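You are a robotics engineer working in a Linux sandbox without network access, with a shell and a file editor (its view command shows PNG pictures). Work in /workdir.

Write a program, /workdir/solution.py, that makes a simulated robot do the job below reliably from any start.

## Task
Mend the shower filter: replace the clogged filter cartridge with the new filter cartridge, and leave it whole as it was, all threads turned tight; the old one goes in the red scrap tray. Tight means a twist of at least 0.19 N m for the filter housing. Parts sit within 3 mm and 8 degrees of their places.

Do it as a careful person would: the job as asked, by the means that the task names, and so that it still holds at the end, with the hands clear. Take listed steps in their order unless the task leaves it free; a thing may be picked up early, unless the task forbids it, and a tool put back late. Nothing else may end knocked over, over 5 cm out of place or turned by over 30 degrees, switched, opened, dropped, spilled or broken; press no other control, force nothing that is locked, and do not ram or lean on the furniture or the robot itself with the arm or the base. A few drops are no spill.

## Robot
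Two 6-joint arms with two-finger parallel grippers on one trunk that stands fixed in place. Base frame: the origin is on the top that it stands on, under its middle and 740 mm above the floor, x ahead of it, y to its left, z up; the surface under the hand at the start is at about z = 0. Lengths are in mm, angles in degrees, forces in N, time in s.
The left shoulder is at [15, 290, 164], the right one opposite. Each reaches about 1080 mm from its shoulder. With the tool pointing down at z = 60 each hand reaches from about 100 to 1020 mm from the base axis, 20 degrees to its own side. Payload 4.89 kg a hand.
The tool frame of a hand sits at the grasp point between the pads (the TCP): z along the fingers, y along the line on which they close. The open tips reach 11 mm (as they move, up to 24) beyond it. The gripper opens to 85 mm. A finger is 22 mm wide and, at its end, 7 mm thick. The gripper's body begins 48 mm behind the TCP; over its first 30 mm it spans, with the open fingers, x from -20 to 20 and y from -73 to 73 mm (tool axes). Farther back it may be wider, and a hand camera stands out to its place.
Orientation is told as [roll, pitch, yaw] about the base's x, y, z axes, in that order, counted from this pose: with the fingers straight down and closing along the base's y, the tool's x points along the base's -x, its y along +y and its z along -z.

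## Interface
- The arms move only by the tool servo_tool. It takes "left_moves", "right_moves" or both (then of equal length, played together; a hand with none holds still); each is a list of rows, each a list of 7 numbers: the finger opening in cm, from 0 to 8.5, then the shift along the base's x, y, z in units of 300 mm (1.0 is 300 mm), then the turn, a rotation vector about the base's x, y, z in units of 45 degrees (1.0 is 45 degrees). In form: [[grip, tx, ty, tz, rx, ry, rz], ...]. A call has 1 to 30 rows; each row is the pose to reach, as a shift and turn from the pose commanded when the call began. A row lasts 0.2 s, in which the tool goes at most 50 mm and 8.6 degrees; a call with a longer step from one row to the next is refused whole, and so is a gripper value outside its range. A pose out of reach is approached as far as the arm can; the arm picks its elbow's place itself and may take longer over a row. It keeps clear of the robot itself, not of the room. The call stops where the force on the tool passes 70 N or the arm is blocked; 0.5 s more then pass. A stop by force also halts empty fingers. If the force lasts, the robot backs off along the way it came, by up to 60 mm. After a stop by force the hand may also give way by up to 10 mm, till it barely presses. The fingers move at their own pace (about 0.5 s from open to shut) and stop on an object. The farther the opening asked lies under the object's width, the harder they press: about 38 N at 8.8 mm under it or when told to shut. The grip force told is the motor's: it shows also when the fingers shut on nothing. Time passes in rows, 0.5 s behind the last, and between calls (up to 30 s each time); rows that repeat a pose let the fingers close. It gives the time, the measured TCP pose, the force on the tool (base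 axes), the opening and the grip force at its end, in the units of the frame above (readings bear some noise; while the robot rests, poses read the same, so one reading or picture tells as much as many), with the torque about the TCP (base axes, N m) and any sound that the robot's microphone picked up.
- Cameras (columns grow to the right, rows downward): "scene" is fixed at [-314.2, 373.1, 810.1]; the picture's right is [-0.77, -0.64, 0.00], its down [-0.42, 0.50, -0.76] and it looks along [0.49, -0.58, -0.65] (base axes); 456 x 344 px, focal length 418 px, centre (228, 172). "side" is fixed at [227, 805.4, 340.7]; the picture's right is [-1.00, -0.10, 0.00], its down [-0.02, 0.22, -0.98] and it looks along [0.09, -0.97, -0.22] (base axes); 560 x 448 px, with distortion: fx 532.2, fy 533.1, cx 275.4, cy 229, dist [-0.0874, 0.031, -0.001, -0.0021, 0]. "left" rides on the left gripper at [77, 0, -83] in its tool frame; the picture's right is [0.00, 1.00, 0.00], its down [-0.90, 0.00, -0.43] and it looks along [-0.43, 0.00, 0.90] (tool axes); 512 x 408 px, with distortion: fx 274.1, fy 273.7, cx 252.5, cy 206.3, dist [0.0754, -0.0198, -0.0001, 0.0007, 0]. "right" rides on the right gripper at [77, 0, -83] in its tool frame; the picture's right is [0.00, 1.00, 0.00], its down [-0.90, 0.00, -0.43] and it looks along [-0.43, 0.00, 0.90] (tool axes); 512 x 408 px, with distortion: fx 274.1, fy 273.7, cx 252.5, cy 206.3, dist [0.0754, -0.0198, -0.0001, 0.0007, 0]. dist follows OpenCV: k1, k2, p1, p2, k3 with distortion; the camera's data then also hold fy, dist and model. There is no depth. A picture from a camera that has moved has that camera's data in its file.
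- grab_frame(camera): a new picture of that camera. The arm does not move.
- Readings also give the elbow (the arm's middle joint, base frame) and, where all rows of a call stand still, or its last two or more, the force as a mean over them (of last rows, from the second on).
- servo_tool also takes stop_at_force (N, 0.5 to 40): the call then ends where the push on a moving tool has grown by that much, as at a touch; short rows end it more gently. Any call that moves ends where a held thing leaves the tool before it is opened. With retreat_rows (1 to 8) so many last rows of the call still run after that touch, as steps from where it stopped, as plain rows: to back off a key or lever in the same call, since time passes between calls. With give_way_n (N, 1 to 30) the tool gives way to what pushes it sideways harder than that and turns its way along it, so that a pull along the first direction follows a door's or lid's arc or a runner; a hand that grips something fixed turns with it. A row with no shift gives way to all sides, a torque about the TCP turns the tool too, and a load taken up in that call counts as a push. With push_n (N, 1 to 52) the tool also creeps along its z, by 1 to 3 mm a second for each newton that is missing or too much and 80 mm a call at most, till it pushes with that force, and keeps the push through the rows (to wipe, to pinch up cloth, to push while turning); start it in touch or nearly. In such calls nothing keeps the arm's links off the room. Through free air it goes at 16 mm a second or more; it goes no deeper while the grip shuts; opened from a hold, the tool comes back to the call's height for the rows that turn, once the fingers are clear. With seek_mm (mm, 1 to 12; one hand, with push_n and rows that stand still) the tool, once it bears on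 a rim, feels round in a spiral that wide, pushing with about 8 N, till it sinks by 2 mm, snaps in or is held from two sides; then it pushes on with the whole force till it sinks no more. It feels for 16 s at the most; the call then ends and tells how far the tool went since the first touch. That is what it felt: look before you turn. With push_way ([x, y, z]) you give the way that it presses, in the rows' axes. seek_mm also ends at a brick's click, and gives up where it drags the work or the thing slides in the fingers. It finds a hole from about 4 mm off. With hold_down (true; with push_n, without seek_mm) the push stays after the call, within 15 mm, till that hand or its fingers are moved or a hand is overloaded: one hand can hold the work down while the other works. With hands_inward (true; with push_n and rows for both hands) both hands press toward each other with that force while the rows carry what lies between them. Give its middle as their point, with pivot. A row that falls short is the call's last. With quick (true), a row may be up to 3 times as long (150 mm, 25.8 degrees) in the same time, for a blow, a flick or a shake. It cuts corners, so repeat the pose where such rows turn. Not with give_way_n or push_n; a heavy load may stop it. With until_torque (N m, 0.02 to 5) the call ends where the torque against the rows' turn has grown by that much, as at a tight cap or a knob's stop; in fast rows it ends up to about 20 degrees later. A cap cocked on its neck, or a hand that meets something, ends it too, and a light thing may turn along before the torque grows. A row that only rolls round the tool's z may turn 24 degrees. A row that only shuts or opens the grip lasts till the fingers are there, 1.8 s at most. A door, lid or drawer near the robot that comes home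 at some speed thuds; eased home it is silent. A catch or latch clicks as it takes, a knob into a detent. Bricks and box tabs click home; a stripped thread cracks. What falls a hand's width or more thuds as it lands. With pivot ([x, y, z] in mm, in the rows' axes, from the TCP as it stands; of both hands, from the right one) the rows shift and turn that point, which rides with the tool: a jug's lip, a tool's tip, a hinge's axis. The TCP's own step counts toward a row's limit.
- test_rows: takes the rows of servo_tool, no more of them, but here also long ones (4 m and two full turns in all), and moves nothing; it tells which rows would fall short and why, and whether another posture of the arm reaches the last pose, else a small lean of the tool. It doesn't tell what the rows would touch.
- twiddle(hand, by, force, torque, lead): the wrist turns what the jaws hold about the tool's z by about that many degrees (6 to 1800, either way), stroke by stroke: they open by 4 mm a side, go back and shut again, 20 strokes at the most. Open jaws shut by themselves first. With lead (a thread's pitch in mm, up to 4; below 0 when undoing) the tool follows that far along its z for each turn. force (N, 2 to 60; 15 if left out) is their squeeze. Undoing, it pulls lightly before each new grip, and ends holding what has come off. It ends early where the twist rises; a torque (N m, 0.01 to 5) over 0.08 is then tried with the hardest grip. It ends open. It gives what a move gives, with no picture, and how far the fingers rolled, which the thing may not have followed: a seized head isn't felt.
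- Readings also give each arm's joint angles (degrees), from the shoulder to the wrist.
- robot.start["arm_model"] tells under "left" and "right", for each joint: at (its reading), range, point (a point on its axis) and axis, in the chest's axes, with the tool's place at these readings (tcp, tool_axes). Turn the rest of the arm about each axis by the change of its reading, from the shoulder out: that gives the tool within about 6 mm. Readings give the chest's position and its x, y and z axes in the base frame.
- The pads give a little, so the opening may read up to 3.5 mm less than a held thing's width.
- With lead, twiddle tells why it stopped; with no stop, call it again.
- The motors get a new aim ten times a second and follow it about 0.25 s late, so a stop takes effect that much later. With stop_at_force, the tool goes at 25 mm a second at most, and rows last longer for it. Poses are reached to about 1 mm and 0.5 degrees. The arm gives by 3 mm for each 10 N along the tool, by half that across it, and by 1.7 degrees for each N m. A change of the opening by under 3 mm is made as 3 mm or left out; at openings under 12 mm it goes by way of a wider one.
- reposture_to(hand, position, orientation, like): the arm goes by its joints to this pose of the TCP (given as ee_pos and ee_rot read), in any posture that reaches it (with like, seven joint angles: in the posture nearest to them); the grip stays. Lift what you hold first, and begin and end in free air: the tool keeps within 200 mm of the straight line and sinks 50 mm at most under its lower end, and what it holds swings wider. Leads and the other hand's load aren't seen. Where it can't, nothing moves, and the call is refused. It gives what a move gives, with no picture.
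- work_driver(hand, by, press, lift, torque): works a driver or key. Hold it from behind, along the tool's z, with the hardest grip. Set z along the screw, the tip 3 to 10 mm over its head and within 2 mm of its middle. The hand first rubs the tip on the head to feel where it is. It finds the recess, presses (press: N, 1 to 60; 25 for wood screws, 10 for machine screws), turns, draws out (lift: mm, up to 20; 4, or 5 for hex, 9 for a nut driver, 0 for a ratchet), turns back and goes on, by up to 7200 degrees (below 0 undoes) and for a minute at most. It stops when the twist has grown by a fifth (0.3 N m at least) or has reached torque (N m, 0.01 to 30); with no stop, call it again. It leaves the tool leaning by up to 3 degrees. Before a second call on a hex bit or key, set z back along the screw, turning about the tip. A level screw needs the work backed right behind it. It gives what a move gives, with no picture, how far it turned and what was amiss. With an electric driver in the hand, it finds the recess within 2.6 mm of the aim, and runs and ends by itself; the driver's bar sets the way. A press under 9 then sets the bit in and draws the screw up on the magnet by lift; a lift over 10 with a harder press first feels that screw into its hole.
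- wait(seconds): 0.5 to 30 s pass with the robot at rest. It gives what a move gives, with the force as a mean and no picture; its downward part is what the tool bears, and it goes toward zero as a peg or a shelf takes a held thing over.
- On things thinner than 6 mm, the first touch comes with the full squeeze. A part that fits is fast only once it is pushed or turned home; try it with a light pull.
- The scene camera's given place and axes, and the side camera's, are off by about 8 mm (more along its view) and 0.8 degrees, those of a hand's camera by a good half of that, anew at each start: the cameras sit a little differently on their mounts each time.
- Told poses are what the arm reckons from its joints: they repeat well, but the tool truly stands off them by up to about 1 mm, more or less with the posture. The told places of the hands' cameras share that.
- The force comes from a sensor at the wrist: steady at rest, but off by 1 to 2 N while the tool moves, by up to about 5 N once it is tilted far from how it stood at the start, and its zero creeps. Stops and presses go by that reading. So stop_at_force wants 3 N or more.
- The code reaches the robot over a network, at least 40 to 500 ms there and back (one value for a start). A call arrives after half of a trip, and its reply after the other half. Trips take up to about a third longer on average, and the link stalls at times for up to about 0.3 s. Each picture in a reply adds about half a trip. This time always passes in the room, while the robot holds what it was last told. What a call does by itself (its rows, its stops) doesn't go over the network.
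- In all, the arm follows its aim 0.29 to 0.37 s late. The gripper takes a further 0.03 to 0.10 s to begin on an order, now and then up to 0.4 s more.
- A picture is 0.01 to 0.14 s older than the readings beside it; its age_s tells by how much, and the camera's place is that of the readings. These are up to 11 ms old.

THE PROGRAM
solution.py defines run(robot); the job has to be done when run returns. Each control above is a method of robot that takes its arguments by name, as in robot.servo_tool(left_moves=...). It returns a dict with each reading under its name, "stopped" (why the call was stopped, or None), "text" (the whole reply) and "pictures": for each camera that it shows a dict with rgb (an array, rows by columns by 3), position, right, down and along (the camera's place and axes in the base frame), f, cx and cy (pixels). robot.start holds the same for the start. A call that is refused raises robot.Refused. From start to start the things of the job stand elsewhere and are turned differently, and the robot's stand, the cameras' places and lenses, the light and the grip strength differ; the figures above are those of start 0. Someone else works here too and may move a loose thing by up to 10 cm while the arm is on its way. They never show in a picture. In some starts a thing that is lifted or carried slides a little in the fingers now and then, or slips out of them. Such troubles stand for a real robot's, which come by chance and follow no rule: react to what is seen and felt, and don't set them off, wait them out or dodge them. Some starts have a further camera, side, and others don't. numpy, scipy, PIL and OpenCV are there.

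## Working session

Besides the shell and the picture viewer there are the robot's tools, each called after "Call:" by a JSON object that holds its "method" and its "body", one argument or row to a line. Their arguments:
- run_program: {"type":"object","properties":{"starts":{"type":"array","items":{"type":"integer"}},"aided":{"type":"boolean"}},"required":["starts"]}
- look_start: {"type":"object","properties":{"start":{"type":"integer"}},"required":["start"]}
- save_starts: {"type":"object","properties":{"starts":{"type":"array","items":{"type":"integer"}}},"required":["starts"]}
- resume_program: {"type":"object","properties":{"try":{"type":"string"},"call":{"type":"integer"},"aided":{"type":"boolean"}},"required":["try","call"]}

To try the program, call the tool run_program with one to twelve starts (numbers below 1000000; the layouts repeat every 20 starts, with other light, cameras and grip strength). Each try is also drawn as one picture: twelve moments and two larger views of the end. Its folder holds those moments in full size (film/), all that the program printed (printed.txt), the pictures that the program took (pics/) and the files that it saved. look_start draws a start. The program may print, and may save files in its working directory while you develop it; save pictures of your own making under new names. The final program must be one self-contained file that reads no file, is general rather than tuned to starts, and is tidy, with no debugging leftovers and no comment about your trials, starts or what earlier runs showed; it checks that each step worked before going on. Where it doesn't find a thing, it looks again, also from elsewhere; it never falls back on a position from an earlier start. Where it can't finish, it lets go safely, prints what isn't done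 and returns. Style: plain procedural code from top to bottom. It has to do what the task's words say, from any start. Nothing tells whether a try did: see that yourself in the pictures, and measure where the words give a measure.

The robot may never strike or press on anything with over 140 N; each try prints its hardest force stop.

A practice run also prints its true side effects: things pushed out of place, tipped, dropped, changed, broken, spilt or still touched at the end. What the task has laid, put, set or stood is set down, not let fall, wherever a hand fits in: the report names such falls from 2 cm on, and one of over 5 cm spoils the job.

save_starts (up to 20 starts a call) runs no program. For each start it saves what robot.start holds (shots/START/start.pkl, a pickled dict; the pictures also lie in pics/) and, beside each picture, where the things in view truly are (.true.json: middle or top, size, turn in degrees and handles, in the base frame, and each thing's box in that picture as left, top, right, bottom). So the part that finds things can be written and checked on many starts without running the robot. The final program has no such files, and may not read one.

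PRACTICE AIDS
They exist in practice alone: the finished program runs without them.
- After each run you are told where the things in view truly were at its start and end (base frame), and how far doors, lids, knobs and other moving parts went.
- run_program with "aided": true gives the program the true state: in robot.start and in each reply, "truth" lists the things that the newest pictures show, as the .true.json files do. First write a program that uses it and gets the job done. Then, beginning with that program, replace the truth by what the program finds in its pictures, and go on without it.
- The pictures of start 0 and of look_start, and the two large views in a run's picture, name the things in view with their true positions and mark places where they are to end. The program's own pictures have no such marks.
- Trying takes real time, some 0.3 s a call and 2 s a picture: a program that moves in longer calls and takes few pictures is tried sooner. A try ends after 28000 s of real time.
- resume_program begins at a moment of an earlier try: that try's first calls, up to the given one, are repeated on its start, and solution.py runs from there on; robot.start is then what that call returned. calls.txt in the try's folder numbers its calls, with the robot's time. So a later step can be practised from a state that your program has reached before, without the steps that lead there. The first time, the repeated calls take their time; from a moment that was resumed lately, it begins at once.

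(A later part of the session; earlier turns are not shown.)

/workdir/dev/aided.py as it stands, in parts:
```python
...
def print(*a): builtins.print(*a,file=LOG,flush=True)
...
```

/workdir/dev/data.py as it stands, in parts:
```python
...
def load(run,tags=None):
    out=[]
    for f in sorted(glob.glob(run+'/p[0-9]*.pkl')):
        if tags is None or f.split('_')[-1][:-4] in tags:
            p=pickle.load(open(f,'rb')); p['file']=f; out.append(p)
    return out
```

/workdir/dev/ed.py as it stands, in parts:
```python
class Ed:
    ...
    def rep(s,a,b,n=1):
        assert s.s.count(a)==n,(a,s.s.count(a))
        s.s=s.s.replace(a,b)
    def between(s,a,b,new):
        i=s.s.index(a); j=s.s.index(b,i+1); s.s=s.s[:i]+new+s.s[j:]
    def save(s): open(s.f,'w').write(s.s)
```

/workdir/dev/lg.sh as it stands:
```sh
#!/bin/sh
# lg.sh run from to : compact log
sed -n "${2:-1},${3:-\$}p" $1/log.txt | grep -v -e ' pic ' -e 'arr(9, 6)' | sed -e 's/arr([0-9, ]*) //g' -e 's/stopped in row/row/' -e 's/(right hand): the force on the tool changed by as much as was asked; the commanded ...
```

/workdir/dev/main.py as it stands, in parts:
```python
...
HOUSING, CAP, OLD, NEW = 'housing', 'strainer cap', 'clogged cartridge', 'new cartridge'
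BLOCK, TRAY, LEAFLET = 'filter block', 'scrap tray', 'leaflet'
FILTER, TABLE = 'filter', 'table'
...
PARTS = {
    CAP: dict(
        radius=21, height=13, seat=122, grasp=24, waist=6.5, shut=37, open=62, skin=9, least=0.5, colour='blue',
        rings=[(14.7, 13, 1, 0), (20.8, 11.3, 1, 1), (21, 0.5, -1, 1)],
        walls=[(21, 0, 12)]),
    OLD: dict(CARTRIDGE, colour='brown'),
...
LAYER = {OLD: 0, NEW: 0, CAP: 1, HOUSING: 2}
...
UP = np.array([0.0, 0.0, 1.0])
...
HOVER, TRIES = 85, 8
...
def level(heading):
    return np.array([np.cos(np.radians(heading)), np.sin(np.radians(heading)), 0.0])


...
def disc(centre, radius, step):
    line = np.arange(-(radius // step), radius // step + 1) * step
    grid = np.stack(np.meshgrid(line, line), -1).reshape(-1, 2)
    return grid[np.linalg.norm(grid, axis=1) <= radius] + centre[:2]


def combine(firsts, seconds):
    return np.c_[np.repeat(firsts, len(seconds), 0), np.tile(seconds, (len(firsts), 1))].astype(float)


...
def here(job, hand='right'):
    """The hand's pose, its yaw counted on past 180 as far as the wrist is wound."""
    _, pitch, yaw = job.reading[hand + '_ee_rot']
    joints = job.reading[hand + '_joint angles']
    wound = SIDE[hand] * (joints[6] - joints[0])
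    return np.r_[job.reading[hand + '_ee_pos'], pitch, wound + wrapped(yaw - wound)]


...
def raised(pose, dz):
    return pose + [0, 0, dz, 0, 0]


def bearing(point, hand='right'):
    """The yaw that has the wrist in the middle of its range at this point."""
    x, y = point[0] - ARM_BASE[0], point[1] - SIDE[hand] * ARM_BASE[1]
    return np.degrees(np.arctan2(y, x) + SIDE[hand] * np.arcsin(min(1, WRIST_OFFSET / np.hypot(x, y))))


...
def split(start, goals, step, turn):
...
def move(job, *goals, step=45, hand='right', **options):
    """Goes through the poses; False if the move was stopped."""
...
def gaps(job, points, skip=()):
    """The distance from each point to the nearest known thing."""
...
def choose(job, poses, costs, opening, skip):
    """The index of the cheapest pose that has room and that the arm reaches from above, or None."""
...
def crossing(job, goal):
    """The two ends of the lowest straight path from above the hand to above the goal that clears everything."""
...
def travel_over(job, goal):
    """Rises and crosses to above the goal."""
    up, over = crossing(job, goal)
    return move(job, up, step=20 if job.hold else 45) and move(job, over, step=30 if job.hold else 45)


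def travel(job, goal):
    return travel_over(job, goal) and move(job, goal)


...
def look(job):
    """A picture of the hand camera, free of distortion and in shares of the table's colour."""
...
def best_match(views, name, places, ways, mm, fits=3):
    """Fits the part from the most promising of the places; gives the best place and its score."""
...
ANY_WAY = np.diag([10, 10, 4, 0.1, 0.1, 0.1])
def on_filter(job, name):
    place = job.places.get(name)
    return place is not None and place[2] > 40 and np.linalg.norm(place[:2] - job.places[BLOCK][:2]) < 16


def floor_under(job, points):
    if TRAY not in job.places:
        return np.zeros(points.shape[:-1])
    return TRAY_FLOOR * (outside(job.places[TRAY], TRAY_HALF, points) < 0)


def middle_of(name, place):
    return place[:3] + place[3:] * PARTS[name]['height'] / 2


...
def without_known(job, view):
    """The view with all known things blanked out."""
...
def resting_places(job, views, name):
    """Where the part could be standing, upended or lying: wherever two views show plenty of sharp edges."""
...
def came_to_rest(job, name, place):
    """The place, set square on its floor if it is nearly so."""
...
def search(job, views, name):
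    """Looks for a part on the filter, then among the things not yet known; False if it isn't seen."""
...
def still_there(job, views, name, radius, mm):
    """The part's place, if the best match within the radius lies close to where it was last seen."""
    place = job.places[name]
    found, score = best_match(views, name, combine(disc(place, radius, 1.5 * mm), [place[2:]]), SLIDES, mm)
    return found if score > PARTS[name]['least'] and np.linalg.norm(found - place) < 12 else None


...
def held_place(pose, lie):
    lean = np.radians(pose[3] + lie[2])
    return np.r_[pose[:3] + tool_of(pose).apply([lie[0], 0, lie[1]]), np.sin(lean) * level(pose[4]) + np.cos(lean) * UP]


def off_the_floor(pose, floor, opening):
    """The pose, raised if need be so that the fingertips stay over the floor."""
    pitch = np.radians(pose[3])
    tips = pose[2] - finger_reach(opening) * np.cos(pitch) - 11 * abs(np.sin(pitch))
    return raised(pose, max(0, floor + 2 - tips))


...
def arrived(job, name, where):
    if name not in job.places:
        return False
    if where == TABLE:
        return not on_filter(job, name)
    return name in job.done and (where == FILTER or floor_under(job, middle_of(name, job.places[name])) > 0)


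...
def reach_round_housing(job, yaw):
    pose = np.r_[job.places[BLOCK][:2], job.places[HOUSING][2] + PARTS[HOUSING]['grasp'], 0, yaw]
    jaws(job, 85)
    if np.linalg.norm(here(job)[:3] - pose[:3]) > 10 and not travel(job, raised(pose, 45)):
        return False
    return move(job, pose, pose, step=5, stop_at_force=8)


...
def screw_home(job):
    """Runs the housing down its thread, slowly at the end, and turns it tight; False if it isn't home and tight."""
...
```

```bash
cd /workdir && cat dev/t13.py && cat dev/off.py dev/wrap.py dev/inj_drop.py dev/ed.py dev/mk.sh && ls runs/015_start3 | head -60
```

```text
from sets import *
import sys
run=sys.argv[1]; n={n[0]:n for n in M.PARTS}[sys.argv[2]]
vs=[]
for k in sys.argv[3:]:
    job,v=restore(run+'/p%02d_'%int(k)); vs.append(v)
t=v['p']['truth'][TN[n]]; mid=np.array(t['centre'],float); job.places.pop(n,None)
f=true_of(vs,n,t); un=[M.without_known(job,v) for v in vs]
print(t,f,[(round(float(M.scores([v],n,f[None],2.5)[0]),2),round(float(M.scores([v],n,f[None],.5)[0]),2)) for v in vs+un])
pl=M.resting_places(job,un,n); r=M.scores(un,n,pl,2.5); d=np.linalg.norm((pl-f)*[1,1,1,50,50,50],axis=1)
print('nearest',d.min(),r[d<8].max() if (d<8).any() else None,'rank',(r>r[d<8].max()).sum(),'top',r.max(),pl[r.argmax()])
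g,s=M.best_match(un,n,pl,M.ANY_WAY,2.5,fits=10); print(g,s)
ims=[]
for v in un:
    uv=M.pixels(v,mid)
    for th in ([],[(n,f),(n,g)]):
        im=draw(job,v,th,4); im=cv2.copyMakeBorder(im,200,200,200,200,0); u=(uv*4).astype(int)+200
        ims.append(im[max(0,u[1]-200):u[1]+200,max(0,u[0]-200):u[0]+200] if 0<uv[0]<512 and 0<uv[1]<408 else im[:340,:340])
montage(ims[::2]+ims[1::2],len(vs),0.9,'pics/m.png')
"""Offline helpers: views from pickled pictures, through main.py's own code."""
import sys, pickle, glob, time, numpy as np, cv2
sys.path.insert(0,'/workdir/dev')
from types import SimpleNamespace
import main as M
from data import *
from pm import montage
from scipy.spatial.transform import Rotation as Rot
np.set_printoptions(precision=1,suppress=True,linewidth=200)
TN={M.HOUSING:'filter housing',M.CAP:'strainer cap',M.OLD:'clogged filter cartridge',M.NEW:'new filter cartridge'}
def newjob():
    return SimpleNamespace(robot=None,reading=None,grip={'left':85,'right':85},mount=np.zeros(6),table_colour=None,places={},hold=None,done=set(),turned=dict.fromkeys(M.PARTS,0))
def view_of(job,p):
    rot=p['rot']
    rd=p.get('reading') or {'right_ee_pos':p['tcp'],'right_ee_rot':rot,'right_opening':p['opening'],'right_joint angles':[0,0,0,0,0,0,-rot[2]]}
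    job.robot=SimpleNamespace(wait=lambda seconds:rd,grab_frame=lambda camera:{'pictures':{'right':p}})
    v=M.look(job); v['rgb']=p['rgb']; v['p']=p
    return v
def draw(job,view,things,sc=1.5):
    im=np.clip(view['img']*job.table_colour,0,255).astype(np.uint8)[:,:,::-1]
    im=np.ascontiguousarray(cv2.resize(im,None,fx=sc,fy=sc,interpolation=cv2.INTER_CUBIC))
    cols=[(0,255,0),(0,255,255),(255,0,255),(255,255,0),(0,0,255),(255,0,0),(255,255,255)]
    for k,(n,pl) in enumerate(things):
        if pl is None: continue
        uv=M.trace(view,n,np.array(pl,float)[None])[0][0]
        for u in uv:
            if np.abs(u).max()<3000: cv2.circle(im,(int(round((u[0]+.5)*sc-.5)),int(round((u[1]+.5)*sc-.5))),1,cols[k%7],-1)
    return im
def restore(f):
    """job and view as they were when a wrapped run took this picture"""
    p=pickle.load(open(glob.glob(f+'*')[0],'rb')); job=newjob()
    job.mount=p['mount']; job.places=dict(p['places']); job.table_colour=p['table']
    job.hold=p['hold'] and SimpleNamespace(**p['hold'])
    return job,view_of(job,p)
def true_place(p,name):
    t=p['truth'][TN[name]]; return np.r_[np.array(t['centre'])-[0,0,M.PARTS[name]['height']/2],0,0,1]


# ================================================================ dev wrapper
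import pickle as _pk, time as _time, traceback as _tb, functools as _ft
_LOG=open('log.txt','w'); _S=SimpleNamespace(n=0,depth=0,truth={},job=None,clock=0,calls=0,stack=[],reading=None,count={})
np.set_printoptions(precision=1,suppress=True,linewidth=200)
_TN={HOUSING:'filter housing',CAP:'strainer cap',OLD:'clogged filter cartridge',NEW:'new filter cartridge'}
def _log(*a): print(f'{_S.clock:6.1f} c{_S.calls:<3d}'+'  '*_S.depth,*a,file=_LOG,flush=True)
def _fmt(v):
    if isinstance(v,np.ndarray): return np.array2string(v,precision=2 if v.size==6 else 1,suppress_small=True) if v.size<8 else f'arr{v.shape}'
    if isinstance(v,(float,np.floating)): return f'{v:.2f}'
    if isinstance(v,SimpleNamespace): return ''
    if isinstance(v,dict): return 'view' if 'img' in v else '{'+', '.join(f'{k}:{_fmt(x)}' for k,x in v.items())+'}'
    if isinstance(v,(list,tuple)): return f'{len(v)}v' if len(v) and isinstance(v[0],dict) else '('+', '.join(_fmt(x) for x in v)+')'
    return str(v)
class _Proxy:
    def __init__(s,robot): s._r=robot; s.start=robot.start; s.Refused=robot.Refused
    def __getattr__(s,name):
        f=getattr(s._r,name)
        def call(**k):
            r=f(**k); _S.calls+=1
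            if 'clock' in r: _S.clock=r['clock']; _S.reading={a:b for a,b in r.items() if a not in('pictures','truth')}
            if r.get('stopped'): _log('STOP',name,{a:b for a,b in k.items() if 'moves' not in a},r['stopped'][:110],r.get('right_ee_pos'),r.get('right_wrist_force'),r.get('right_moment'))
            if name=='grab_frame':
                now={t['name']:t for t in r.get('truth') or []}; _S.truth.update(now); _S.now=now
                p=dict(r['pictures']['right']); rd=_S.reading; _S.n+=1; j=_S.job
                p.update(truth=dict(_S.truth),now=now,tcp=rd['right_ee_pos'],rot=rd['right_ee_rot'],opening=rd['right_opening'],reading=rd,tag=_S.stack[-1] if _S.stack else '',
                         mount=j.mount,places=dict(j.places),hold=j.hold and dict(vars(j.hold)),table=j.table_colour)
                _pk.dump(p,open(f"p{_S.n:02d}_{p['tag'].replace('_','')}.pkl",'wb')); _log('pic',_S.n,np.array(rd['right_ee_pos']),rd['right_ee_rot'])
            return r
        return call
def _err(name,place):
    t=_S.truth.get(_TN.get(name))
    if place is None or t is None: return ''
    return f"err {middle_of(name,place)-t['centre']} tilt {np.degrees(np.arccos(np.clip(place[5],-1,1))):.0f}/{t.get('tilt')}"+('' if _TN[name] in _S.now else ' (old truth)')
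def _wrap(name,enter=True,extra=None):
    f=globals()[name]
    @_ft.wraps(f)
    def g(*a,**k):
        if a and isinstance(a[0],SimpleNamespace): _S.job=a[0]
        args=' '.join(_fmt(x) for x in a)+(' '+str(k) if k else '')
        _S.count[name]=_S.count.get(name,0)+1
        if name in _BEFORE: _BEFORE[name](*a)
        if enter: _log('>',name,args); _S.depth+=1; _S.stack.append(name)
        t=_time.process_time()
        try: r=f(*a,**k)
        finally:
            if enter: _S.depth-=1; _S.stack.pop()
        t=_time.process_time()-t
        _log('<' if enter else '=',name,'' if enter else args,'->',_fmt(r),extra(r,*a) if extra else '',f'cpu {t:.1f}' if t>1 else '')
        if name in _AFTER: _AFTER[name](r,*a)
        return r
    globals()[name]=g
_BEFORE={}; _AFTER={}
def _state(r,job,*a): 
    d=job.reading; return f"at {here(job)} op {d['right_opening']} gf {d['right_grasp_force']} F {d['right_wrist_force']} M {d['right_moment'][2]}"
def _places(r,job,*a): return '; '.join(f'{n[:7]} {_fmt(p[:3])} {_err(n,p)}' for n,p in job.places.items())
for _n in 'transfer take put unscrew screw_home assemble set_down_anywhere inspect'.split(): _wrap(_n)
for _n in 'survey look_round'.split(): _wrap(_n,extra=_places)
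_wrap('check_lie',False,extra=lambda r,j,v:_fmt(j.hold.lie)+_err(j.hold.name,held_place(here(j),j.hold.lie))+f' pitch {j.hold.pitch:.1f}')
_wrap('calibrate',False,lambda r,j,*a:_fmt(j.mount)+_err(HOUSING,j.places[HOUSING]))
_wrap('best_match',False,lambda r,v,n,*a:_err(n,r[0]))
for _n in 'find_flat plan_grasp plan_put'.split(): _wrap(_n,False)
for _n in 'close_on lower open_up'.split(): _wrap(_n,False,_state)
_run=run
def run(robot):
    _S.truth.update({t['name']:t for t in robot.start.get('truth') or []})
    try: _run(_Proxy(robot))
    except Exception: _log(_tb.format_exc()); print(_tb.format_exc()[-600:])
    _log('end')
import os as _os
_rng=np.random.default_rng(int.from_bytes(_os.urandom(4),'little'))
_DROPS={(HOUSING,_rng.choice([TABLE,FILTER])),(OLD,TRAY),(NEW,FILTER)}
def _drop(job,where):
    n=job.hold.name
    if (n,where) not in _DROPS: return
    _DROPS.remove((n,where))
    for _ in range(20):
        spot=free_spots(job)[_rng.integers(4)]; yaw=bearing(spot)+_rng.uniform(-150,150); pitch=_rng.choice([-30,45])
        poses=np.array([[*spot[:2],120,pitch,yaw]])
        if choose(job,poses,np.zeros(1),85,[]) is not None: break
    _log('INJECT drop',n,poses[0]); travel(job,poses[0]); g=job.grip['right']; jaws(job,85); move(job,raised(here(job),80)); jaws(job,g)
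_BEFORE['put']=_drop
_FLIP=[1]
def _flip(r,job,name,where):
    if name!=CAP or where!=TABLE or not _FLIP: return
    _FLIP.pop(); c=job.places[CAP]; best=None
    ps=np.array([[*c[:2],0,-35,y] for y in bearing(c)+np.arange(-165,166,15)],float)
    ps[:,:3]=c[:3]+6.5*UP-12*tool_of(ps).apply(UP); ps[:,2]=26.3
    for p in _rng.permutation(ps):
        q=np.r_[p[:2],90,80,p[4]]
        if choose(job,p[None],np.zeros(1),62,[CAP]) is not None and choose(job,q[None],np.zeros(1),62,[CAP]) is not None: best=p; break
    _log('INJECT flip',best)
    if best is None: return
    jaws(job,62); travel(job,raised(best,85)); move(job,best,step=8,stop_at_force=8); jaws(job,37); move(job,raised(best,100)); move(job,np.r_[best[:2],126,80,best[4]]); move(job,np.r_[best[:2],75,80,best[4]],step=8,stop_at_force=8)
    jaws(job,70); move(job,raised(here(job),120)); look_round(job)
_AFTER['transfer']=_flip
class Ed:
    def __init__(s,f='/workdir/dev/main.py'): s.f=f; s.s=open(f).read()
    def rep(s,a,b,n=1):
        assert s.s.count(a)==n,(a,s.s.count(a))
        s.s=s.s.replace(a,b)
    def between(s,a,b,new):
        i=s.s.index(a); j=s.s.index(b,i+1); s.s=s.s[:i]+new+s.s[j:]
    def save(s): open(s.f,'w').write(s.s)
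#!/bin/sh
cd /workdir; cat dev/main.py dev/wrap.py $@ > solution.py; python3 -m pyflakes solution.py 2>/dev/null; python3 -c "import ast;ast.parse(open('solution.py').read())"
calls.txt
film
film.png
log.txt
p01_survey.pkl
p02_survey.pkl
p03_survey.pkl
p04_survey.pkl
p05_survey.pkl
p06_survey.pkl
p07_survey.pkl
p08_survey.pkl
p09_survey.pkl
p10_lookround.pkl
p11_lookround.pkl
p12_lookround.pkl
p13_lookround.pkl
p14_take.pkl
p15_take.pkl
p16_put.pkl
p17_inspect.pkl
p18_inspect.pkl
p19_lookround.pkl
p20_lookround.pkl
p21_take.pkl
p22_take.pkl
p23_lookround.pkl
p24_lookround.pkl
p25_lookround.pkl
p26_lookround.pkl
p27_take.pkl
p28_take.pkl
p29_put.pkl
p30_inspect.pkl
p31_inspect.pkl
p32_lookround.pkl
p33_lookround.pkl
p34_lookround.pkl
p35_lookround.pkl
p36_take.pkl
p37_take.pkl
p38_put.pkl
p39_inspect.pkl
p40_inspect.pkl
p41_lookround.pkl
p42_lookround.pkl
p43_lookround.pkl
p44_lookround.pkl
p45_take.pkl
p46_take.pkl
p47_put.pkl
p48_inspect.pkl
p49_inspect.pkl
p50_lookround.pkl
p51_lookround.pkl
p52_lookround.pkl
p53_lookround.pkl
p54_take.pkl
p55_take.pkl
p56_put.pkl
```

```bash
cd /workdir && python3 dev/t13.py runs/015_start3 h 10 11 12 13
```

```text
{'name': 'filter housing', 'centre': [178.0, 32.0, 29.0], 'size': [59.0, 58.0, 96.0], 'yaw': 10.0, 'tilt': 91, 'foot_top_z': [-4.0, 61.0]} [153.2  72.8  29.3   0.5  -0.9  -0. ] [(0.21, 0.26), (0.34, 0.46), (0.08, 0.13), (0.25, 0.3), (0.21, 0.26), (0.34, 0.46), (0.08, 0.13), (0.25, 0.3)]
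nearest 2.6033640880482656 0.2648165245457977 rank 41 top 0.35150452053063236 [161.1  30.5  29.    0.9   0.4   0. ]
[161.3  77.4  30.5   0.5  -0.9  -0. ] 0.3386765886059404
```

View /workdir/pics/m.png

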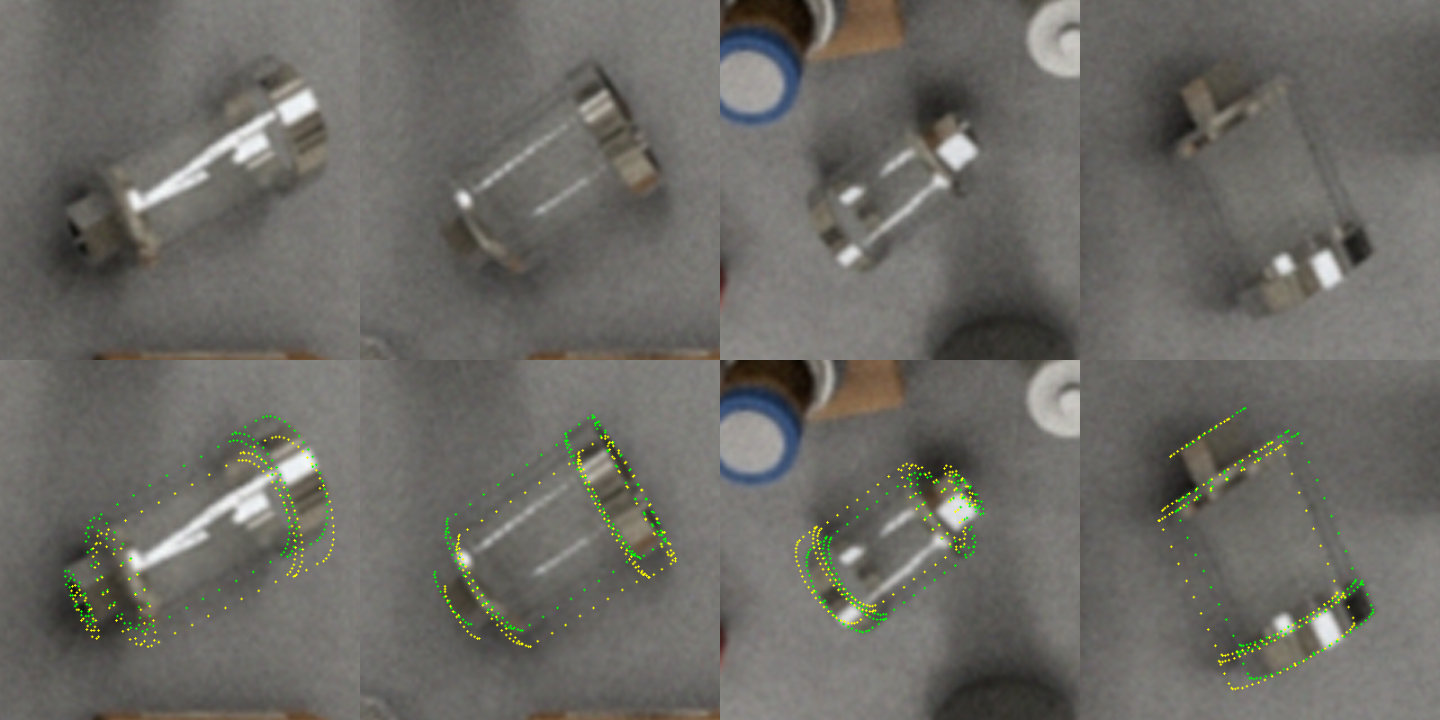

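```bash
cd /workdir && python3 - <<'E'
import pickle,glob
for f in sorted(glob.glob('runs/015_start3/p*.pkl'))[7:40]:
    p=pickle.load(open(f,'rb')); t=p['now'].get('filter housing')
    print(f.split('/')[-1], round(p['reading']['clock'],1), t and (t['centre'],t['yaw'],t.get('tilt')))
E
sh dev/lg.sh 015_start3 1 60 2>/dev/null | cut -c1-220 | head -90
```

```text
p08_survey.pkl 64.4 ([305.0, 70.0, 110.0], -90.0, 0)
p09_survey.pkl 68.3 ([305.0, 70.0, 110.0], -90.0, 0)
p10_lookround.pkl 137.8 ([178.0, 32.0, 29.0], 10.0, 91)
p11_lookround.pkl 142.9 ([178.0, 32.0, 29.0], 10.0, 91)
p12_lookround.pkl 151.7 ([178.0, 32.0, 29.0], 10.0, 91)
p13_lookround.pkl 166.2 ([178.0, 32.0, 29.0], 10.0, 91)
p14_take.pkl 184.2 ([178.0, 32.0, 29.0], 10.0, 91)
p15_take.pkl 189.6 ([178.0, 32.0, 29.0], 10.0, 91)
p16_put.pkl 196.2 ([178.0, 32.0, 29.0], 10.0, 91)
p17_inspect.pkl 208.1 ([178.0, 32.0, 29.0], 10.0, 91)
p18_inspect.pkl 210.9 ([178.0, 32.0, 29.0], 10.0, 91)
p19_lookround.pkl 218.3 ([178.0, 32.0, 29.0], 10.0, 91)
p20_lookround.pkl 223.6 ([178.0, 32.0, 29.0], 10.0, 91)
p21_take.pkl 231.7 ([178.0, 32.0, 29.0], 10.0, 91)
p22_take.pkl 237.2 ([178.0, 32.0, 29.0], 10.0, 91)
p23_lookround.pkl 264.9 ([178.0, 32.0, 29.0], 10.0, 91)
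p24_lookround.pkl 270.0 ([178.0, 32.0, 29.0], 10.0, 91)
p25_lookround.pkl 279.5 ([178.0, 32.0, 29.0], 10.0, 91)
p26_lookround.pkl 298.8 ([178.0, 32.0, 29.0], 10.0, 91)
p27_take.pkl 317.6 ([178.0, 32.0, 29.0], 10.0, 91)
p28_take.pkl 323.1 ([178.0, 32.0, 29.0], 10.0, 91)
p29_put.pkl 332.5 ([178.0, 32.0, 29.0], 10.0, 91)
p30_inspect.pkl 343.8 ([178.0, 32.0, 29.0], 10.0, 91)
p31_inspect.pkl 346.7 ([178.0, 32.0, 29.0], 10.0, 91)
p32_lookround.pkl 353.5 ([178.0, 32.0, 29.0], 10.0, 91)
p33_lookround.pkl 358.6 ([178.0, 32.0, 29.0], 10.0, 91)
p34_lookround.pkl 368.4 ([178.0, 32.0, 29.0], 10.0, 91)
p35_lookround.pkl 376.2 ([178.0, 32.0, 29.0], 10.0, 91)
p36_take.pkl 386.5 ([178.0, 32.0, 29.0], 10.0, 91)
p37_take.pkl 392.0 ([178.0, 32.0, 29.0], 10.0, 91)
p38_put.pkl 398.7 ([178.0, 32.0, 29.0], 10.0, 91)
p39_inspect.pkl 409.9 ([178.0, 32.0, 29.0], 10.0, 91)
p40_inspect.pkl 412.7 ([178.0, 32.0, 29.0], 10.0, 91)
```

```bash
cd /workdir && cat dev/lg.sh dev/from.sh; grep -n "housing\|INJECT" runs/015_start3/log.txt | cut -c1-210 | head -70
```

```text
#!/bin/sh
# lg.sh run from to : compact log
sed -n "${2:-1},${3:-\$}p" $1/log.txt | grep -v -e ' pic ' -e 'arr(9, 6)' | sed -e 's/arr([0-9, ]*) //g' -e 's/stopped in row/row/' -e 's/(right hand): the force on the tool changed by as much as was asked; the commanded pose now l//' -e 's/   */  /g' -e 's/strainer cap/cap/g' -e 's/clogged cartridge/old/g' -e 's/new cartridge/new/g' -e 's/\(look_round  -> None\).*/\1/' | cut -c1-${W:-190}
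#!/bin/sh
# from.sh run pattern lines [occurrence]
n=$(grep -n -- "$2" $1/log.txt | sed -n "${4:-1}p" | cut -d: -f1); sed -n "$n,\$p" $1/log.txt | grep -v -e ' pic ' -e 'arr([0-9]*, 6) arr(2, 6) 1.50' -e set_down_any -e 'find_flat' -e '> look_round' -e '< look_round' -e 'arr(156, 6)' -e '> inspect' | sed -e 's/arr([0-9, ]*) //g' -e 's/stopped in row/row/' -e 's/(right hand): the force on the tool changed by as much as was asked; the commanded pose now l//' -e 's/   */ /g' -e 's/strainer cap/cap/g' -e 's/clogged cartridge/old/g' -e 's/new cartridge/new/g' -e 's/servo_tool //' -e "s/{'fits': 10}/S/" -e 's/ gf .*//' -e 's/best_match/bm/' -e 's/^ *[0-9.]* c/c/' | head -$3 | cut -c1-${W:-150}
18:  68.3 c42      = best_match 3v housing arr(553, 6) arr(2, 6) 1.50 -> ([304.06  69.43  62.     0.     0.     1.  ], 0.66) err [-0.9 -0.6  0. ] tilt 0/0 
20:  68.3 c42    < look_round  -> None filter  [304.5  69.7  -0.1] ; leaflet [456. 105. -18.] ; housing [304.5  69.7  62. ] err [-0.5 -0.3  0. ] tilt 0/0; clogged [304.5  69.7  50. ] err [-0.5 -0.3  0. ] tilt 0
21:  68.3 c42  < survey  -> None filter  [304.5  69.7  -0.1] ; leaflet [456. 105. -18.] ; housing [304.5  69.7  62. ] err [-0.5 -0.3  0. ] tilt 0/0; clogged [304.5  69.7  50. ] err [-0.5 -0.3  0. ] tilt 0/0; st
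22:  68.3 c42  > transfer  housing table
23:  68.3 c42    > take  housing
25:  77.2 c45        = close_on  housing -> True at [ 304.8   70.   139.1    0.2 -100.5] op 54.8 gf 41.9 F [2.3, -0.5, 2.2] M -0.03 
28:  87.6 c50        = close_on  housing -> True at [ 304.8   70.2  141.9    0.2 -100.8] op 55.6 gf 44.3 F [3.1, -1.0, 1.4] M -0.03 
31:  98.2 c55        = close_on  housing -> True at [ 305.1   70.4  145.5    0.  -100.6] op 55.6 gf 43.5 F [3.1, -0.7, 1.3] M -0.03 
34: 108.7 c60        = close_on  housing -> True at [ 305.    70.4  148.3    0.1 -100.7] op 54.8 gf 41.2 F [1.9, -0.8, 1.3] M -0.04 
37: 113.7 c64    INJECT drop housing [170.   15.  120.   45.  -52.8]
51: 151.7 c90      = best_match 3v housing arr(156, 6) arr(6, 6) 1.50 -> ([299.45  67.48  63.62  -0.02   0.02   1.  ], 0.38) err [120.3  36.3  82.6] tilt 2/91 cpu 1.1
52: 151.7 c90      = best_match 3v housing arr(16980, 6) arr(6, 6) 2.50 {'fits': 10} -> ([162.73  29.36  27.32   0.9    0.43   0.05], 0.32) err [28.1 17.8  0.7] tilt 87/91 cpu 6.8
54: 166.2 c95      = best_match 4v housing arr(156, 6) arr(6, 6) 1.50 -> ([300.09  64.61  62.82   0.01   0.03   1.  ], 0.51) err [122.7  33.9  81.8] tilt 2/91 cpu 1.9
55: 166.2 c95      = best_match 4v housing arr(17662, 6) arr(6, 6) 2.50 {'fits': 10} -> ([161.27  77.4   30.55   0.48  -0.88  -0.02], 0.34) err [6.4 3.4 0.5] tilt 91/91 cpu 9.3
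56: 166.2 c95    < look_round  -> None filter  [304.5  69.7  -0.1] ; leaflet [456. 105. -18.] ; clogged [304.5  69.7  50. ] err [-0.5 -0.3  0. ] tilt 0/0; straine [304.5  69.7 122. ] err [-0.5 -0.3  0.5] tilt 0
89: 223.6 c133     = best_match 2v housing arr(553, 6) arr(2, 6) 1.50 -> ([153.54  73.29  30.55   0.48  -0.88  -0.02], 0.33) err [-1.3 -0.7  0.5] tilt 91/91 
90: 223.6 c133   < look_round  -> None filter  [304.5  69.7  -0.1] ; leaflet [456. 105. -18.] ; clogged [304.5  69.7  50. ] err [-0.5 -0.3  0. ] tilt 0/0; scrap t [137.5 242.5 -71. ] ; new car [269.8 -71.    0.
92: 223.6 c152 INJECT flip None
102: 239.6 c166   INJECT drop clogged cartridge [ 230.  -165.   120.   -30.   160.5]
115: 270.0 c186     = best_match 2v housing arr(553, 6) arr(2, 6) 1.50 -> ([153.53  72.97  30.55   0.48  -0.88  -0.02], 0.32) err [-1.3 -1.1  0.5] tilt 91/91 
117: 279.5 c191     = best_match 3v housing arr(553, 6) arr(2, 6) 1.50 -> ([153.63  72.98  30.55   0.48  -0.88  -0.02], 0.32) err [-1.2 -1.1  0.5] tilt 91/91 
120: 279.5 c191     = best_match 3v housing arr(156, 6) arr(6, 6) 1.50 -> ([305.43  65.23  74.04   0.    -0.02   1.  ], 0.23) err [127.5  32.2  93. ] tilt 1/91 cpu 1.0
121: 279.5 c191     = best_match 3v housing arr(17159, 6) arr(6, 6) 2.50 {'fits': 10} -> ([165.38  76.78  24.48   0.5   -0.87   0.05], 0.31) err [11.3  3.2 -2.3] tilt 87/91 cpu 7.3
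123: 298.8 c196     = best_match 4v housing arr(156, 6) arr(6, 6) 1.50 -> ([300.42  65.9   62.4    0.     0.     1.  ], 0.44) err [122.6  34.   81.4] tilt 0/91 cpu 1.9
124: 298.8 c196     = best_match 4v housing arr(17717, 6) arr(6, 6) 2.50 {'fits': 10} -> ([160.7   77.23  29.99   0.49  -0.87  -0.03], 0.36) err [ 6.3  3.4 -0.2] tilt 91/91 cpu 9.2
125: 298.8 c196   < look_round  -> None filter  [304.5  69.7  -0.1] ; leaflet [456. 105. -18.] ; scrap t [137.5 245.  -71. ] ; new car [269.8 -71.    0. ] err [-1.2 -1.   0. ] tilt 0/0; straine [304.8 224.7   0
157: 358.6 c234     = best_match 2v housing arr(553, 6) arr(2, 6) 1.50 -> ([153.34  73.26  29.99   0.49  -0.87  -0.03], 0.36) err [-1.1 -0.5 -0.2] tilt 91/91 
165: 376.2 c244   < look_round  -> None filter  [304.5  69.7  -0.1] ; leaflet [456. 105. -18.] ; scrap t [137.5 242.5 -71. ] ; new car [269.8 -71.    0. ] err [-1.2 -1.   0. ] tilt 0/0; straine [304.8 224.7   0
197: 424.4 c282     = best_match 2v housing arr(553, 6) arr(2, 6) 1.50 -> ([153.25  72.98  29.99   0.49  -0.87  -0.03], 0.37) err [-1.2 -0.8 -0.2] tilt 91/91 
205: 441.7 c292   < look_round  -> None filter  [304.5  69.7  -0.1] ; leaflet [456. 105. -18.] ; scrap t [137.5 245.  -71. ] ; new car [269.8 -71.    0. ] err [-1.2 -1.   0. ] tilt 0/0; straine [304.8 224.7   0
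237: 489.7 c330     = best_match 2v housing arr(553, 6) arr(2, 6) 1.50 -> ([153.24  72.74  29.99   0.49  -0.87  -0.03], 0.35) err [-1.2 -1.1 -0.2] tilt 91/91 
245: 507.2 c340   < look_round  -> None filter  [304.5  69.7  -0.1] ; leaflet [456. 105. -18.] ; scrap t [137.5 242.5 -71. ] ; new car [269.8 -71.    0. ] err [-1.2 -1.   0. ] tilt 0/0; straine [304.8 224.7   0
277: 557.2 c378     = best_match 2v housing arr(553, 6) arr(2, 6) 1.50 -> ([153.14  72.96  29.99   0.49  -0.87  -0.03], 0.35) err [-1.3 -0.8 -0.2] tilt 91/91 
285: 574.5 c388   < look_round  -> None filter  [304.5  69.7  -0.1] ; leaflet [456. 105. -18.] ; scrap t [137.5 242.5 -71. ] ; new car [269.8 -71.    0. ] err [-1.2 -1.   0. ] tilt 0/0; straine [304.8 224.7   0
317: 622.4 c426     = best_match 2v housing arr(553, 6) arr(2, 6) 1.50 -> ([153.15  72.87  29.99   0.49  -0.87  -0.03], 0.35) err [-1.3 -0.9 -0.2] tilt 91/91 
325: 640.1 c436   < look_round  -> None filter  [304.5  69.7  -0.1] ; leaflet [456. 105. -18.] ; scrap t [137.5 242.5 -71. ] ; new car [269.8 -71.    0. ] err [-1.2 -1.   0. ] tilt 0/0; straine [304.8 224.7   0
357: 688.2 c474     = best_match 2v housing arr(553, 6) arr(2, 6) 1.50 -> ([153.5   73.19  29.99   0.49  -0.87  -0.03], 0.38) err [-0.9 -0.6 -0.2] tilt 91/91 
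365: 705.5 c484   < look_round  -> None filter  [304.5  69.7  -0.1] ; leaflet [456. 105. -18.] ; scrap t [137.5 245.  -71. ] ; new car [269.8 -71.    0. ] err [-1.2 -1.   0. ] tilt 0/0; straine [304.8 224.7   0
397: 753.1 c522     = best_match 2v housing arr(553, 6) arr(2, 6) 1.50 -> ([153.09  72.5   29.99   0.49  -0.87  -0.03], 0.36) err [-1.3 -1.3 -0.2] tilt 91/91 
405: 770.3 c532   < look_round  -> None filter  [304.5  69.7  -0.1] ; leaflet [456. 105. -18.] ; scrap t [137.5 242.5 -71. ] ; new car [269.8 -71.    0. ] err [-1.2 -1.   0. ] tilt 0/0; straine [304.8 224.7   0
```

```bash
cd /workdir && grep -h "best_match.*strainer cap" runs/013*/log.txt runs/014*/log.txt runs/015*/log.txt | python3 -c "
import sys,re,collections
d=collections.defaultdict(list)
for l in sys.stdin:
    m=re.search(r'best_match (\d)v strainer cap arr\((\d+), 6\) arr\((\d), 6\) ([\d.]+).*\], ([\d.-]+)\) err \[(.*?)\] tilt (\S+)',l)
    if not m: continue
    e=max(abs(float(x)) for x in m[6].split())
    if e<3 and m[7] in('0/0','1/0','0/1','1/1','2/0'): d[(m[1],m[2],m[4])].append(float(m[5]))
for k,v in sorted(d.items()): print(k,len(v),sorted(v)[:8],max(v))
"
```

```text
('1', '1709', '1') 10 [0.87, 0.9, 0.92, 0.92, 0.93, 0.94, 0.95, 0.95] 0.96
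('1', '2533', '1') 1 [0.86] 0.86
('1', '277', '1') 17 [0.88, 0.9, 0.91, 0.91, 0.91, 0.92, 0.92, 0.93] 0.95
('1', '49', '1') 16 [0.83, 0.88, 0.88, 0.88, 0.89, 0.89, 0.89, 0.91] 0.95
('2', '319', '1') 21 [0.89, 0.91, 0.91, 0.91, 0.92, 0.92, 0.93, 0.93] 0.96
('2', '553', '1.50') 26 [0.89, 0.89, 0.89, 0.89, 0.9, 0.9, 0.9, 0.91] 0.92
('2', '9', '1.50') 40 [0.46, 0.46, 0.46, 0.86, 0.87, 0.88, 0.88, 0.88] 0.93
('3', '253042', '2') 1 [0.92] 0.92
('3', '9', '1.50') 3 [0.87, 0.87, 0.93] 0.93
('4', '9', '1.50') 7 [0.89, 0.91, 0.91, 0.91, 0.91, 0.91, 0.92] 0.92
```

```bash
cd /workdir/dev && cp main.py main_v1.py && python3 - <<'E'
from ed import Ed
e=Ed()
e.rep("skin=9, least=0.5, colour='blue'","skin=9, least=0.72, colour='blue'")
# closer look at a doubtful find
e.rep('''def aimed(view, mount):''','''def look_closely(job, point, heights):
    """Four views of a point from all round."""
    views = []
    for yaw, z in zip(bearing(point) + np.array([135, 45, -45, -135]), heights):
        pose = np.r_[point[:2] + 45 * level(yaw)[:2], z, 0, yaw]
        if travel_over(job, pose):
            move(job, crossing(job, pose, pose)[1])
        views.append(look(job))
    return views


def aimed(view, mount):''')
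e.rep('''def crossing(job, goal):
    """The two ends of the lowest straight path from above the hand to above the goal that clears everything."""
    start = here(job)
''','''def crossing(job, start, goal):
    """The two ends of the lowest straight path from above the start to above the goal that clears everything."""
''')
e.rep("[*crossing(job, raised(poses[i], HOVER)), poses[i]]","[*crossing(job, here(job), raised(poses[i], HOVER)), poses[i]]")
e.rep("up, over = crossing(job, goal)","up, over = crossing(job, here(job), goal)")
e.rep('''    yaw, above = bearing(block), []
    for turn, z in ((135, 320), (45, 230), (-45, 320), (-135, 230)):
        travel(job, np.r_[block[:2] + 45 * level(yaw + turn)[:2], z, 0, yaw + turn])
        above.append(look(job))
''','''    above = look_closely(job, block, (320, 230, 320, 230))
''')
e.rep("reach_round_housing(job, yaw + 30)","reach_round_housing(job, bearing(block) + 30)")
e.between("def search(job, views, name):","def still_there",'''def loose_match(job, views, name):
    unknown = [without_known(job, view) for view in views]
    return best_match(unknown, name, resting_places(job, unknown, name), ANY_WAY, 2.5, fits=10)


def search(job, views, name):
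    """Looks for a part on the filter, then among the things not yet known, from close by if in doubt."""
    part, score = PARTS[name], 0
    if not any(on_filter(job, other) for other in PARTS if LAYER[other] >= LAYER[name]):
        stacked = combine(disc(job.places[BLOCK], 6, 3), [np.r_[part['seat'] + dz, UP] for dz in range(-9, 27, 3)])
        place, score = best_match(views, name, stacked, ANY_WAY / 4, 1.5)
    if score < max(0.56, part['least']):
        place, score = loose_match(job, views, name)
        if -0.08 < score - part['least'] < 0.17:
            place, score = loose_match(job, look_closely(job, middle_of(name, place), [170] * 4), name)
    if score > part['least']:
        job.places[name] = came_to_rest(job, name, place)
    return name in job.places


''')
e.rep('''                if still_there(job, views, name, 30, 1.5) is not None:''','''                if any(still_there(job, [view], name, 30, 1.5) is not None for view in views):''')
e.rep('''                job.done.discard(name)
                if search(job, views, name):''','''                if search(job, views, name):''')
e.between("def arrived(job","def transfer",'''def arrived(job, name, where):
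    if name not in job.places:
        return False
    if where == TABLE:
        return not on_filter(job, name)
    in_tray = floor_under(job, middle_of(name, job.places[name])) > 0
    return name in job.done and (in_tray if where == TRAY else on_filter(job, name))


''')
e.rep("not all(below in job.done for below in (NEW, CAP) if LAYER[below] < LAYER[name])","not all(arrived(job, low, FILTER) for low in (NEW, CAP) if LAYER[low] < LAYER[name])")
e.rep("            if name not in job.done:\n","            if not arrived(job, name, FILTER):\n")
e.rep("if HOUSING in job.done and screw_home(job):","if arrived(job, HOUSING, FILTER) and screw_home(job):")
# lying parts that can't be stood up where they are
e.rep('''    """The hand's pose, and the pitch at which the part is to be set down: upright, or on its side if it is upended."""''',
'''    """The hand's pose, and its pitch for setting the part down: upright if there is room for that, else as it lies."""''')
e.rep('''        turns = [0] if name == OLD and abs(lean) > 25 else [lean] if abs(lean) < 135 else [90, -90]
        for turn, slant in [(turn, slant) for turn in turns for slant in (0, 30, -35, 45, 60, 75)]:
''','''        turns = [lean] if abs(lean) < 25 else [0] if name == OLD else [lean, 0] if abs(lean) < 135 else [90, -90]
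        for turn, slant in [(turn, slant) for turn in turns for slant in (0, 30, -35, 45, 60, 75)]:
''')
e.rep('''                options.append(np.r_[off_the_floor(pose, floor_under(job, foot), 2 * part['radius']), slant])
    options = np.reshape(options, (-1, 6))
''','''                pose = off_the_floor(pose, floor_under(job, foot), 2 * part['radius'])
                options.append(np.r_[pose, slant, abs(slant) + 2 * abs(lean - turn)])
    options = np.reshape(options, (-1, 7))
''')
e.rep("choose(job, options[:, :5], np.abs(options[:, 5]), part['open'], skip)","choose(job, options[:, :5], options[:, 6], part['open'], skip)")
e.rep('''    best = choose(job, poses, np.array([option[2] for option in options]), PARTS[name]['open'], skip)
''','''    feet, axes = np.split(np.array([held_place(pose, job.hold.lie) for pose in poses]), 2, 1)
    headroom = np.minimum(gaps(job, feet + axes * (PARTS[name]['height'] + 60) + 50 * UP), 80)
    best = choose(job, poses, [option[2] for option in options] - headroom, PARTS[name]['open'], skip)
''')
e.save()
E
cd .. && grep -n "crossing" dev/*.py | grep -v "main" ; cat dev/sum.py
```

```text
import sys,re,glob
# one line per take/put with anything unusual
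for pat in sys.argv[1:]:
  for run in sorted(glob.glob(pat),key=lambda s:int(s.split('start')[1])):
    L=open(run+'/log.txt').read().split('\n'); out=[]
    for l in L:
        t=re.sub(r'\s+',' ',l)
        if 'Traceback' in t or 'Error' in t: out.append(t)
        if 'STOP' in t and not re.search(r"stop_at_force': [46]\}|until_torque",t): out.append(t[:170])
        if re.search(r'< (take|put|screw_home|inspect) -> False',t): out.append(t[:60])
        if '> take' in t: out.append('T:'+t.split('take')[1].strip()[:3])
        m=re.search(r'= plan_grasp .*, (-?[\d.]+)\)',t)
        if m and float(m[1]): out.append('slant '+m[1])
        m=re.search(r'= lower .*-> (-?[\d.]+)',t)
        if m and abs(float(m[1]))>2: out.append('high '+m[1])
        m=re.search(r'= check_lie .*None (\[.*?\])err (\[.*?\]) tilt (\S+)',t)
        if m:
            v=[float(x) for x in m[1][1:-1].split()]; e=[float(x) for x in m[2][1:-1].split()]
            if max(map(abs,e))>2 or abs(v[0])>1.5: out.append(f'lie {m[1]} err {m[2]} {m[3]}')
        m=re.search(r"best_match \dv (\w+).*fits.*\], ([\d.]+)\) (err.*tilt \S+)",t)
        if m: out.append(f'search {m[1]} {m[2]} {m[3]}')
        m=re.search(r'= calibrate \d+v 2v .*(err \[.*?\])',t)
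        if m: out.append('cal '+m[1])
        m=re.search(r"until_torque.*\[.*, (-?[\d.]+)\]$",t)
        if m: out.append('tq '+m[1])
    print(run,L[-2].split()[0],'s:',' | '.join(out)); print()
```

```bash
cd /workdir && sed -i 's/\[170\] \* 4/[200] * 4/' dev/main.py && sed -i 's/move(job,raised(here(job),120)); look_round(job)/move(job,raised(here(job),120)); job.places.pop(CAP); look_round(job)/' dev/inj_drop.py && sh dev/mk.sh dev/inj_drop.py
```

```text
(no output)
```

Call:
{"method": "run_program", "body": {
  "starts": [3,4,5,6],
  "aided": true
}}

```text
start 3: the program ran to its end; ended at 822 s after 599 calls; force stops 0; side effects: none; picture: runs/016_start3/film.png
truly, at the start (base frame, mm): new filter cartridge middle [271.0, -70.0, 40.0], turned -120.0 degrees; strainer cap middle [305.0, 70.0, 128.0], turned -90.0 degrees; filter housing middle [305.0, 70.0, 110.0], turned -90.0 degrees; clogged filter cartridge middle [305.0, 70.0, 90.0], turned -90.0 degrees; scrap top [138.0, 242.0, 4.0], turned -71.0 degrees; leaflet middle [548.0, 76.0, 133.0], turned -108.0 degrees
truly, at the end (base frame, mm): new filter cartridge middle [305.0, 69.0, 90.0], turned -148.0 degrees; strainer cap middle [305.0, 70.0, 128.0], turned -90.0 degrees; filter housing middle [305.0, 70.0, 110.0], turned -162.0 degrees; clogged filter cartridge middle [138.0, 246.0, 44.0], turned -175.0 degrees; scrap top [138.0, 242.0, 4.0], turned -71.0 degrees; red scrap tray middle [138.0, 242.0, 15.0], turned -71.0 degrees
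The filter is mended and tight, and the clogged cartridge is in the tray.

start 4: the program ran to its end; ended at 679 s after 548 calls; force stops 0; side effects: none; picture: runs/016_start4/film.png
truly, at the start (base frame, mm): new filter cartridge middle [324.0, 75.0, 40.0], turned -179.0 degrees; strainer cap middle [255.0, 20.0, 128.0], turned -90.0 degrees; filter housing middle [255.0, 20.0, 110.0], turned -90.0 degrees; clogged filter cartridge middle [255.0, 20.0, 90.0], turned -90.0 degrees; scrap top [102.0, 237.0, 4.0], turned -93.0 degrees; leaflet middle [528.0, -33.0, 133.0], turned -97.0 degrees
truly, at the end (base frame, mm): new filter cartridge middle [255.0, 20.0, 90.0], turned 21.0 degrees; strainer cap middle [255.0, 20.0, 128.0], turned -90.0 degrees; filter housing middle [255.0, 20.0, 110.0], turned -86.0 degrees; clogged filter cartridge middle [106.0, 239.0, 25.0], turned -91.0 degrees; scrap top [102.0, 237.0, 4.0], turned -93.0 degrees
The filter is mended and tight, and the clogged cartridge is in the tray.

start 5: the program ran to its end; ended at 1108 s after 700 calls; force stops 0; side effects: none; picture: runs/016_start5/film.png
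truly, at the start (base frame, mm): new filter cartridge middle [263.0, -197.0, 40.0], turned -101.0 degrees; strainer cap middle [355.0, 20.0, 128.0], turned -90.0 degrees; filter housing middle [355.0, 20.0, 110.0], turned -90.0 degrees; clogged filter cartridge middle [355.0, 20.0, 90.0], turned -90.0 degrees; scrap top [211.0, 188.0, 4.0], turned -54.0 degrees; leaflet middle [600.0, -66.0, 133.0], turned -83.0 degrees
truly, at the end (base frame, mm): new filter cartridge middle [355.0, 19.0, 90.0], turned -24.0 degrees; strainer cap middle [229.0, -44.0, 6.0], turned 14.0 degrees; filter housing middle [312.0, -126.0, 48.0], turned -4.0 degrees; clogged filter cartridge middle [210.0, 187.0, 44.0], turned 94.0 degrees; scrap top [211.0, 188.0, 4.0], turned -54.0 degrees; red scrap tray middle [211.0, 188.0, 15.0], turned -54.0 degrees
Stopped: the strainer cap could not be moved. Not done: fit the new cartridge, the cap and the housing.

start 6: the program ran to its end; ended at 905 s after 655 calls; force stops 0; side effects: none; picture: runs/016_start6/film.png
truly, at the start (base frame, mm): new filter cartridge middle [268.0, 32.0, 40.0], turned -94.0 degrees; strainer cap middle [305.0, -80.0, 128.0], turned -90.0 degrees; filter housing middle [305.0, -80.0, 110.0], turned -90.0 degrees; clogged filter cartridge middle [305.0, -80.0, 90.0], turned -90.0 degrees; scrap top [356.0, 186.0, 4.0], turned -84.0 degrees; leaflet middle [544.0, -178.0, 133.0], turned -72.0 degrees; red scrap tray middle [356.0, 186.0, 15.0], turned -84.0 degrees
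truly, at the end (base frame, mm): new filter cartridge middle [304.0, -80.0, 90.0], turned -116.0 degrees; strainer cap middle [304.0, -80.0, 128.0], turned -61.0 degrees; filter housing middle [305.0, -80.0, 110.0], turned -65.0 degrees; clogged filter cartridge middle [358.0, 187.0, 44.0], turned -109.0 degrees; scrap top [356.0, 186.0, 4.0], turned -84.0 degrees; red scrap tray middle [356.0, 186.0, 15.0], turned -84.0 degrees
The filter is mended and tight, and the clogged cartridge is in the tray.
```

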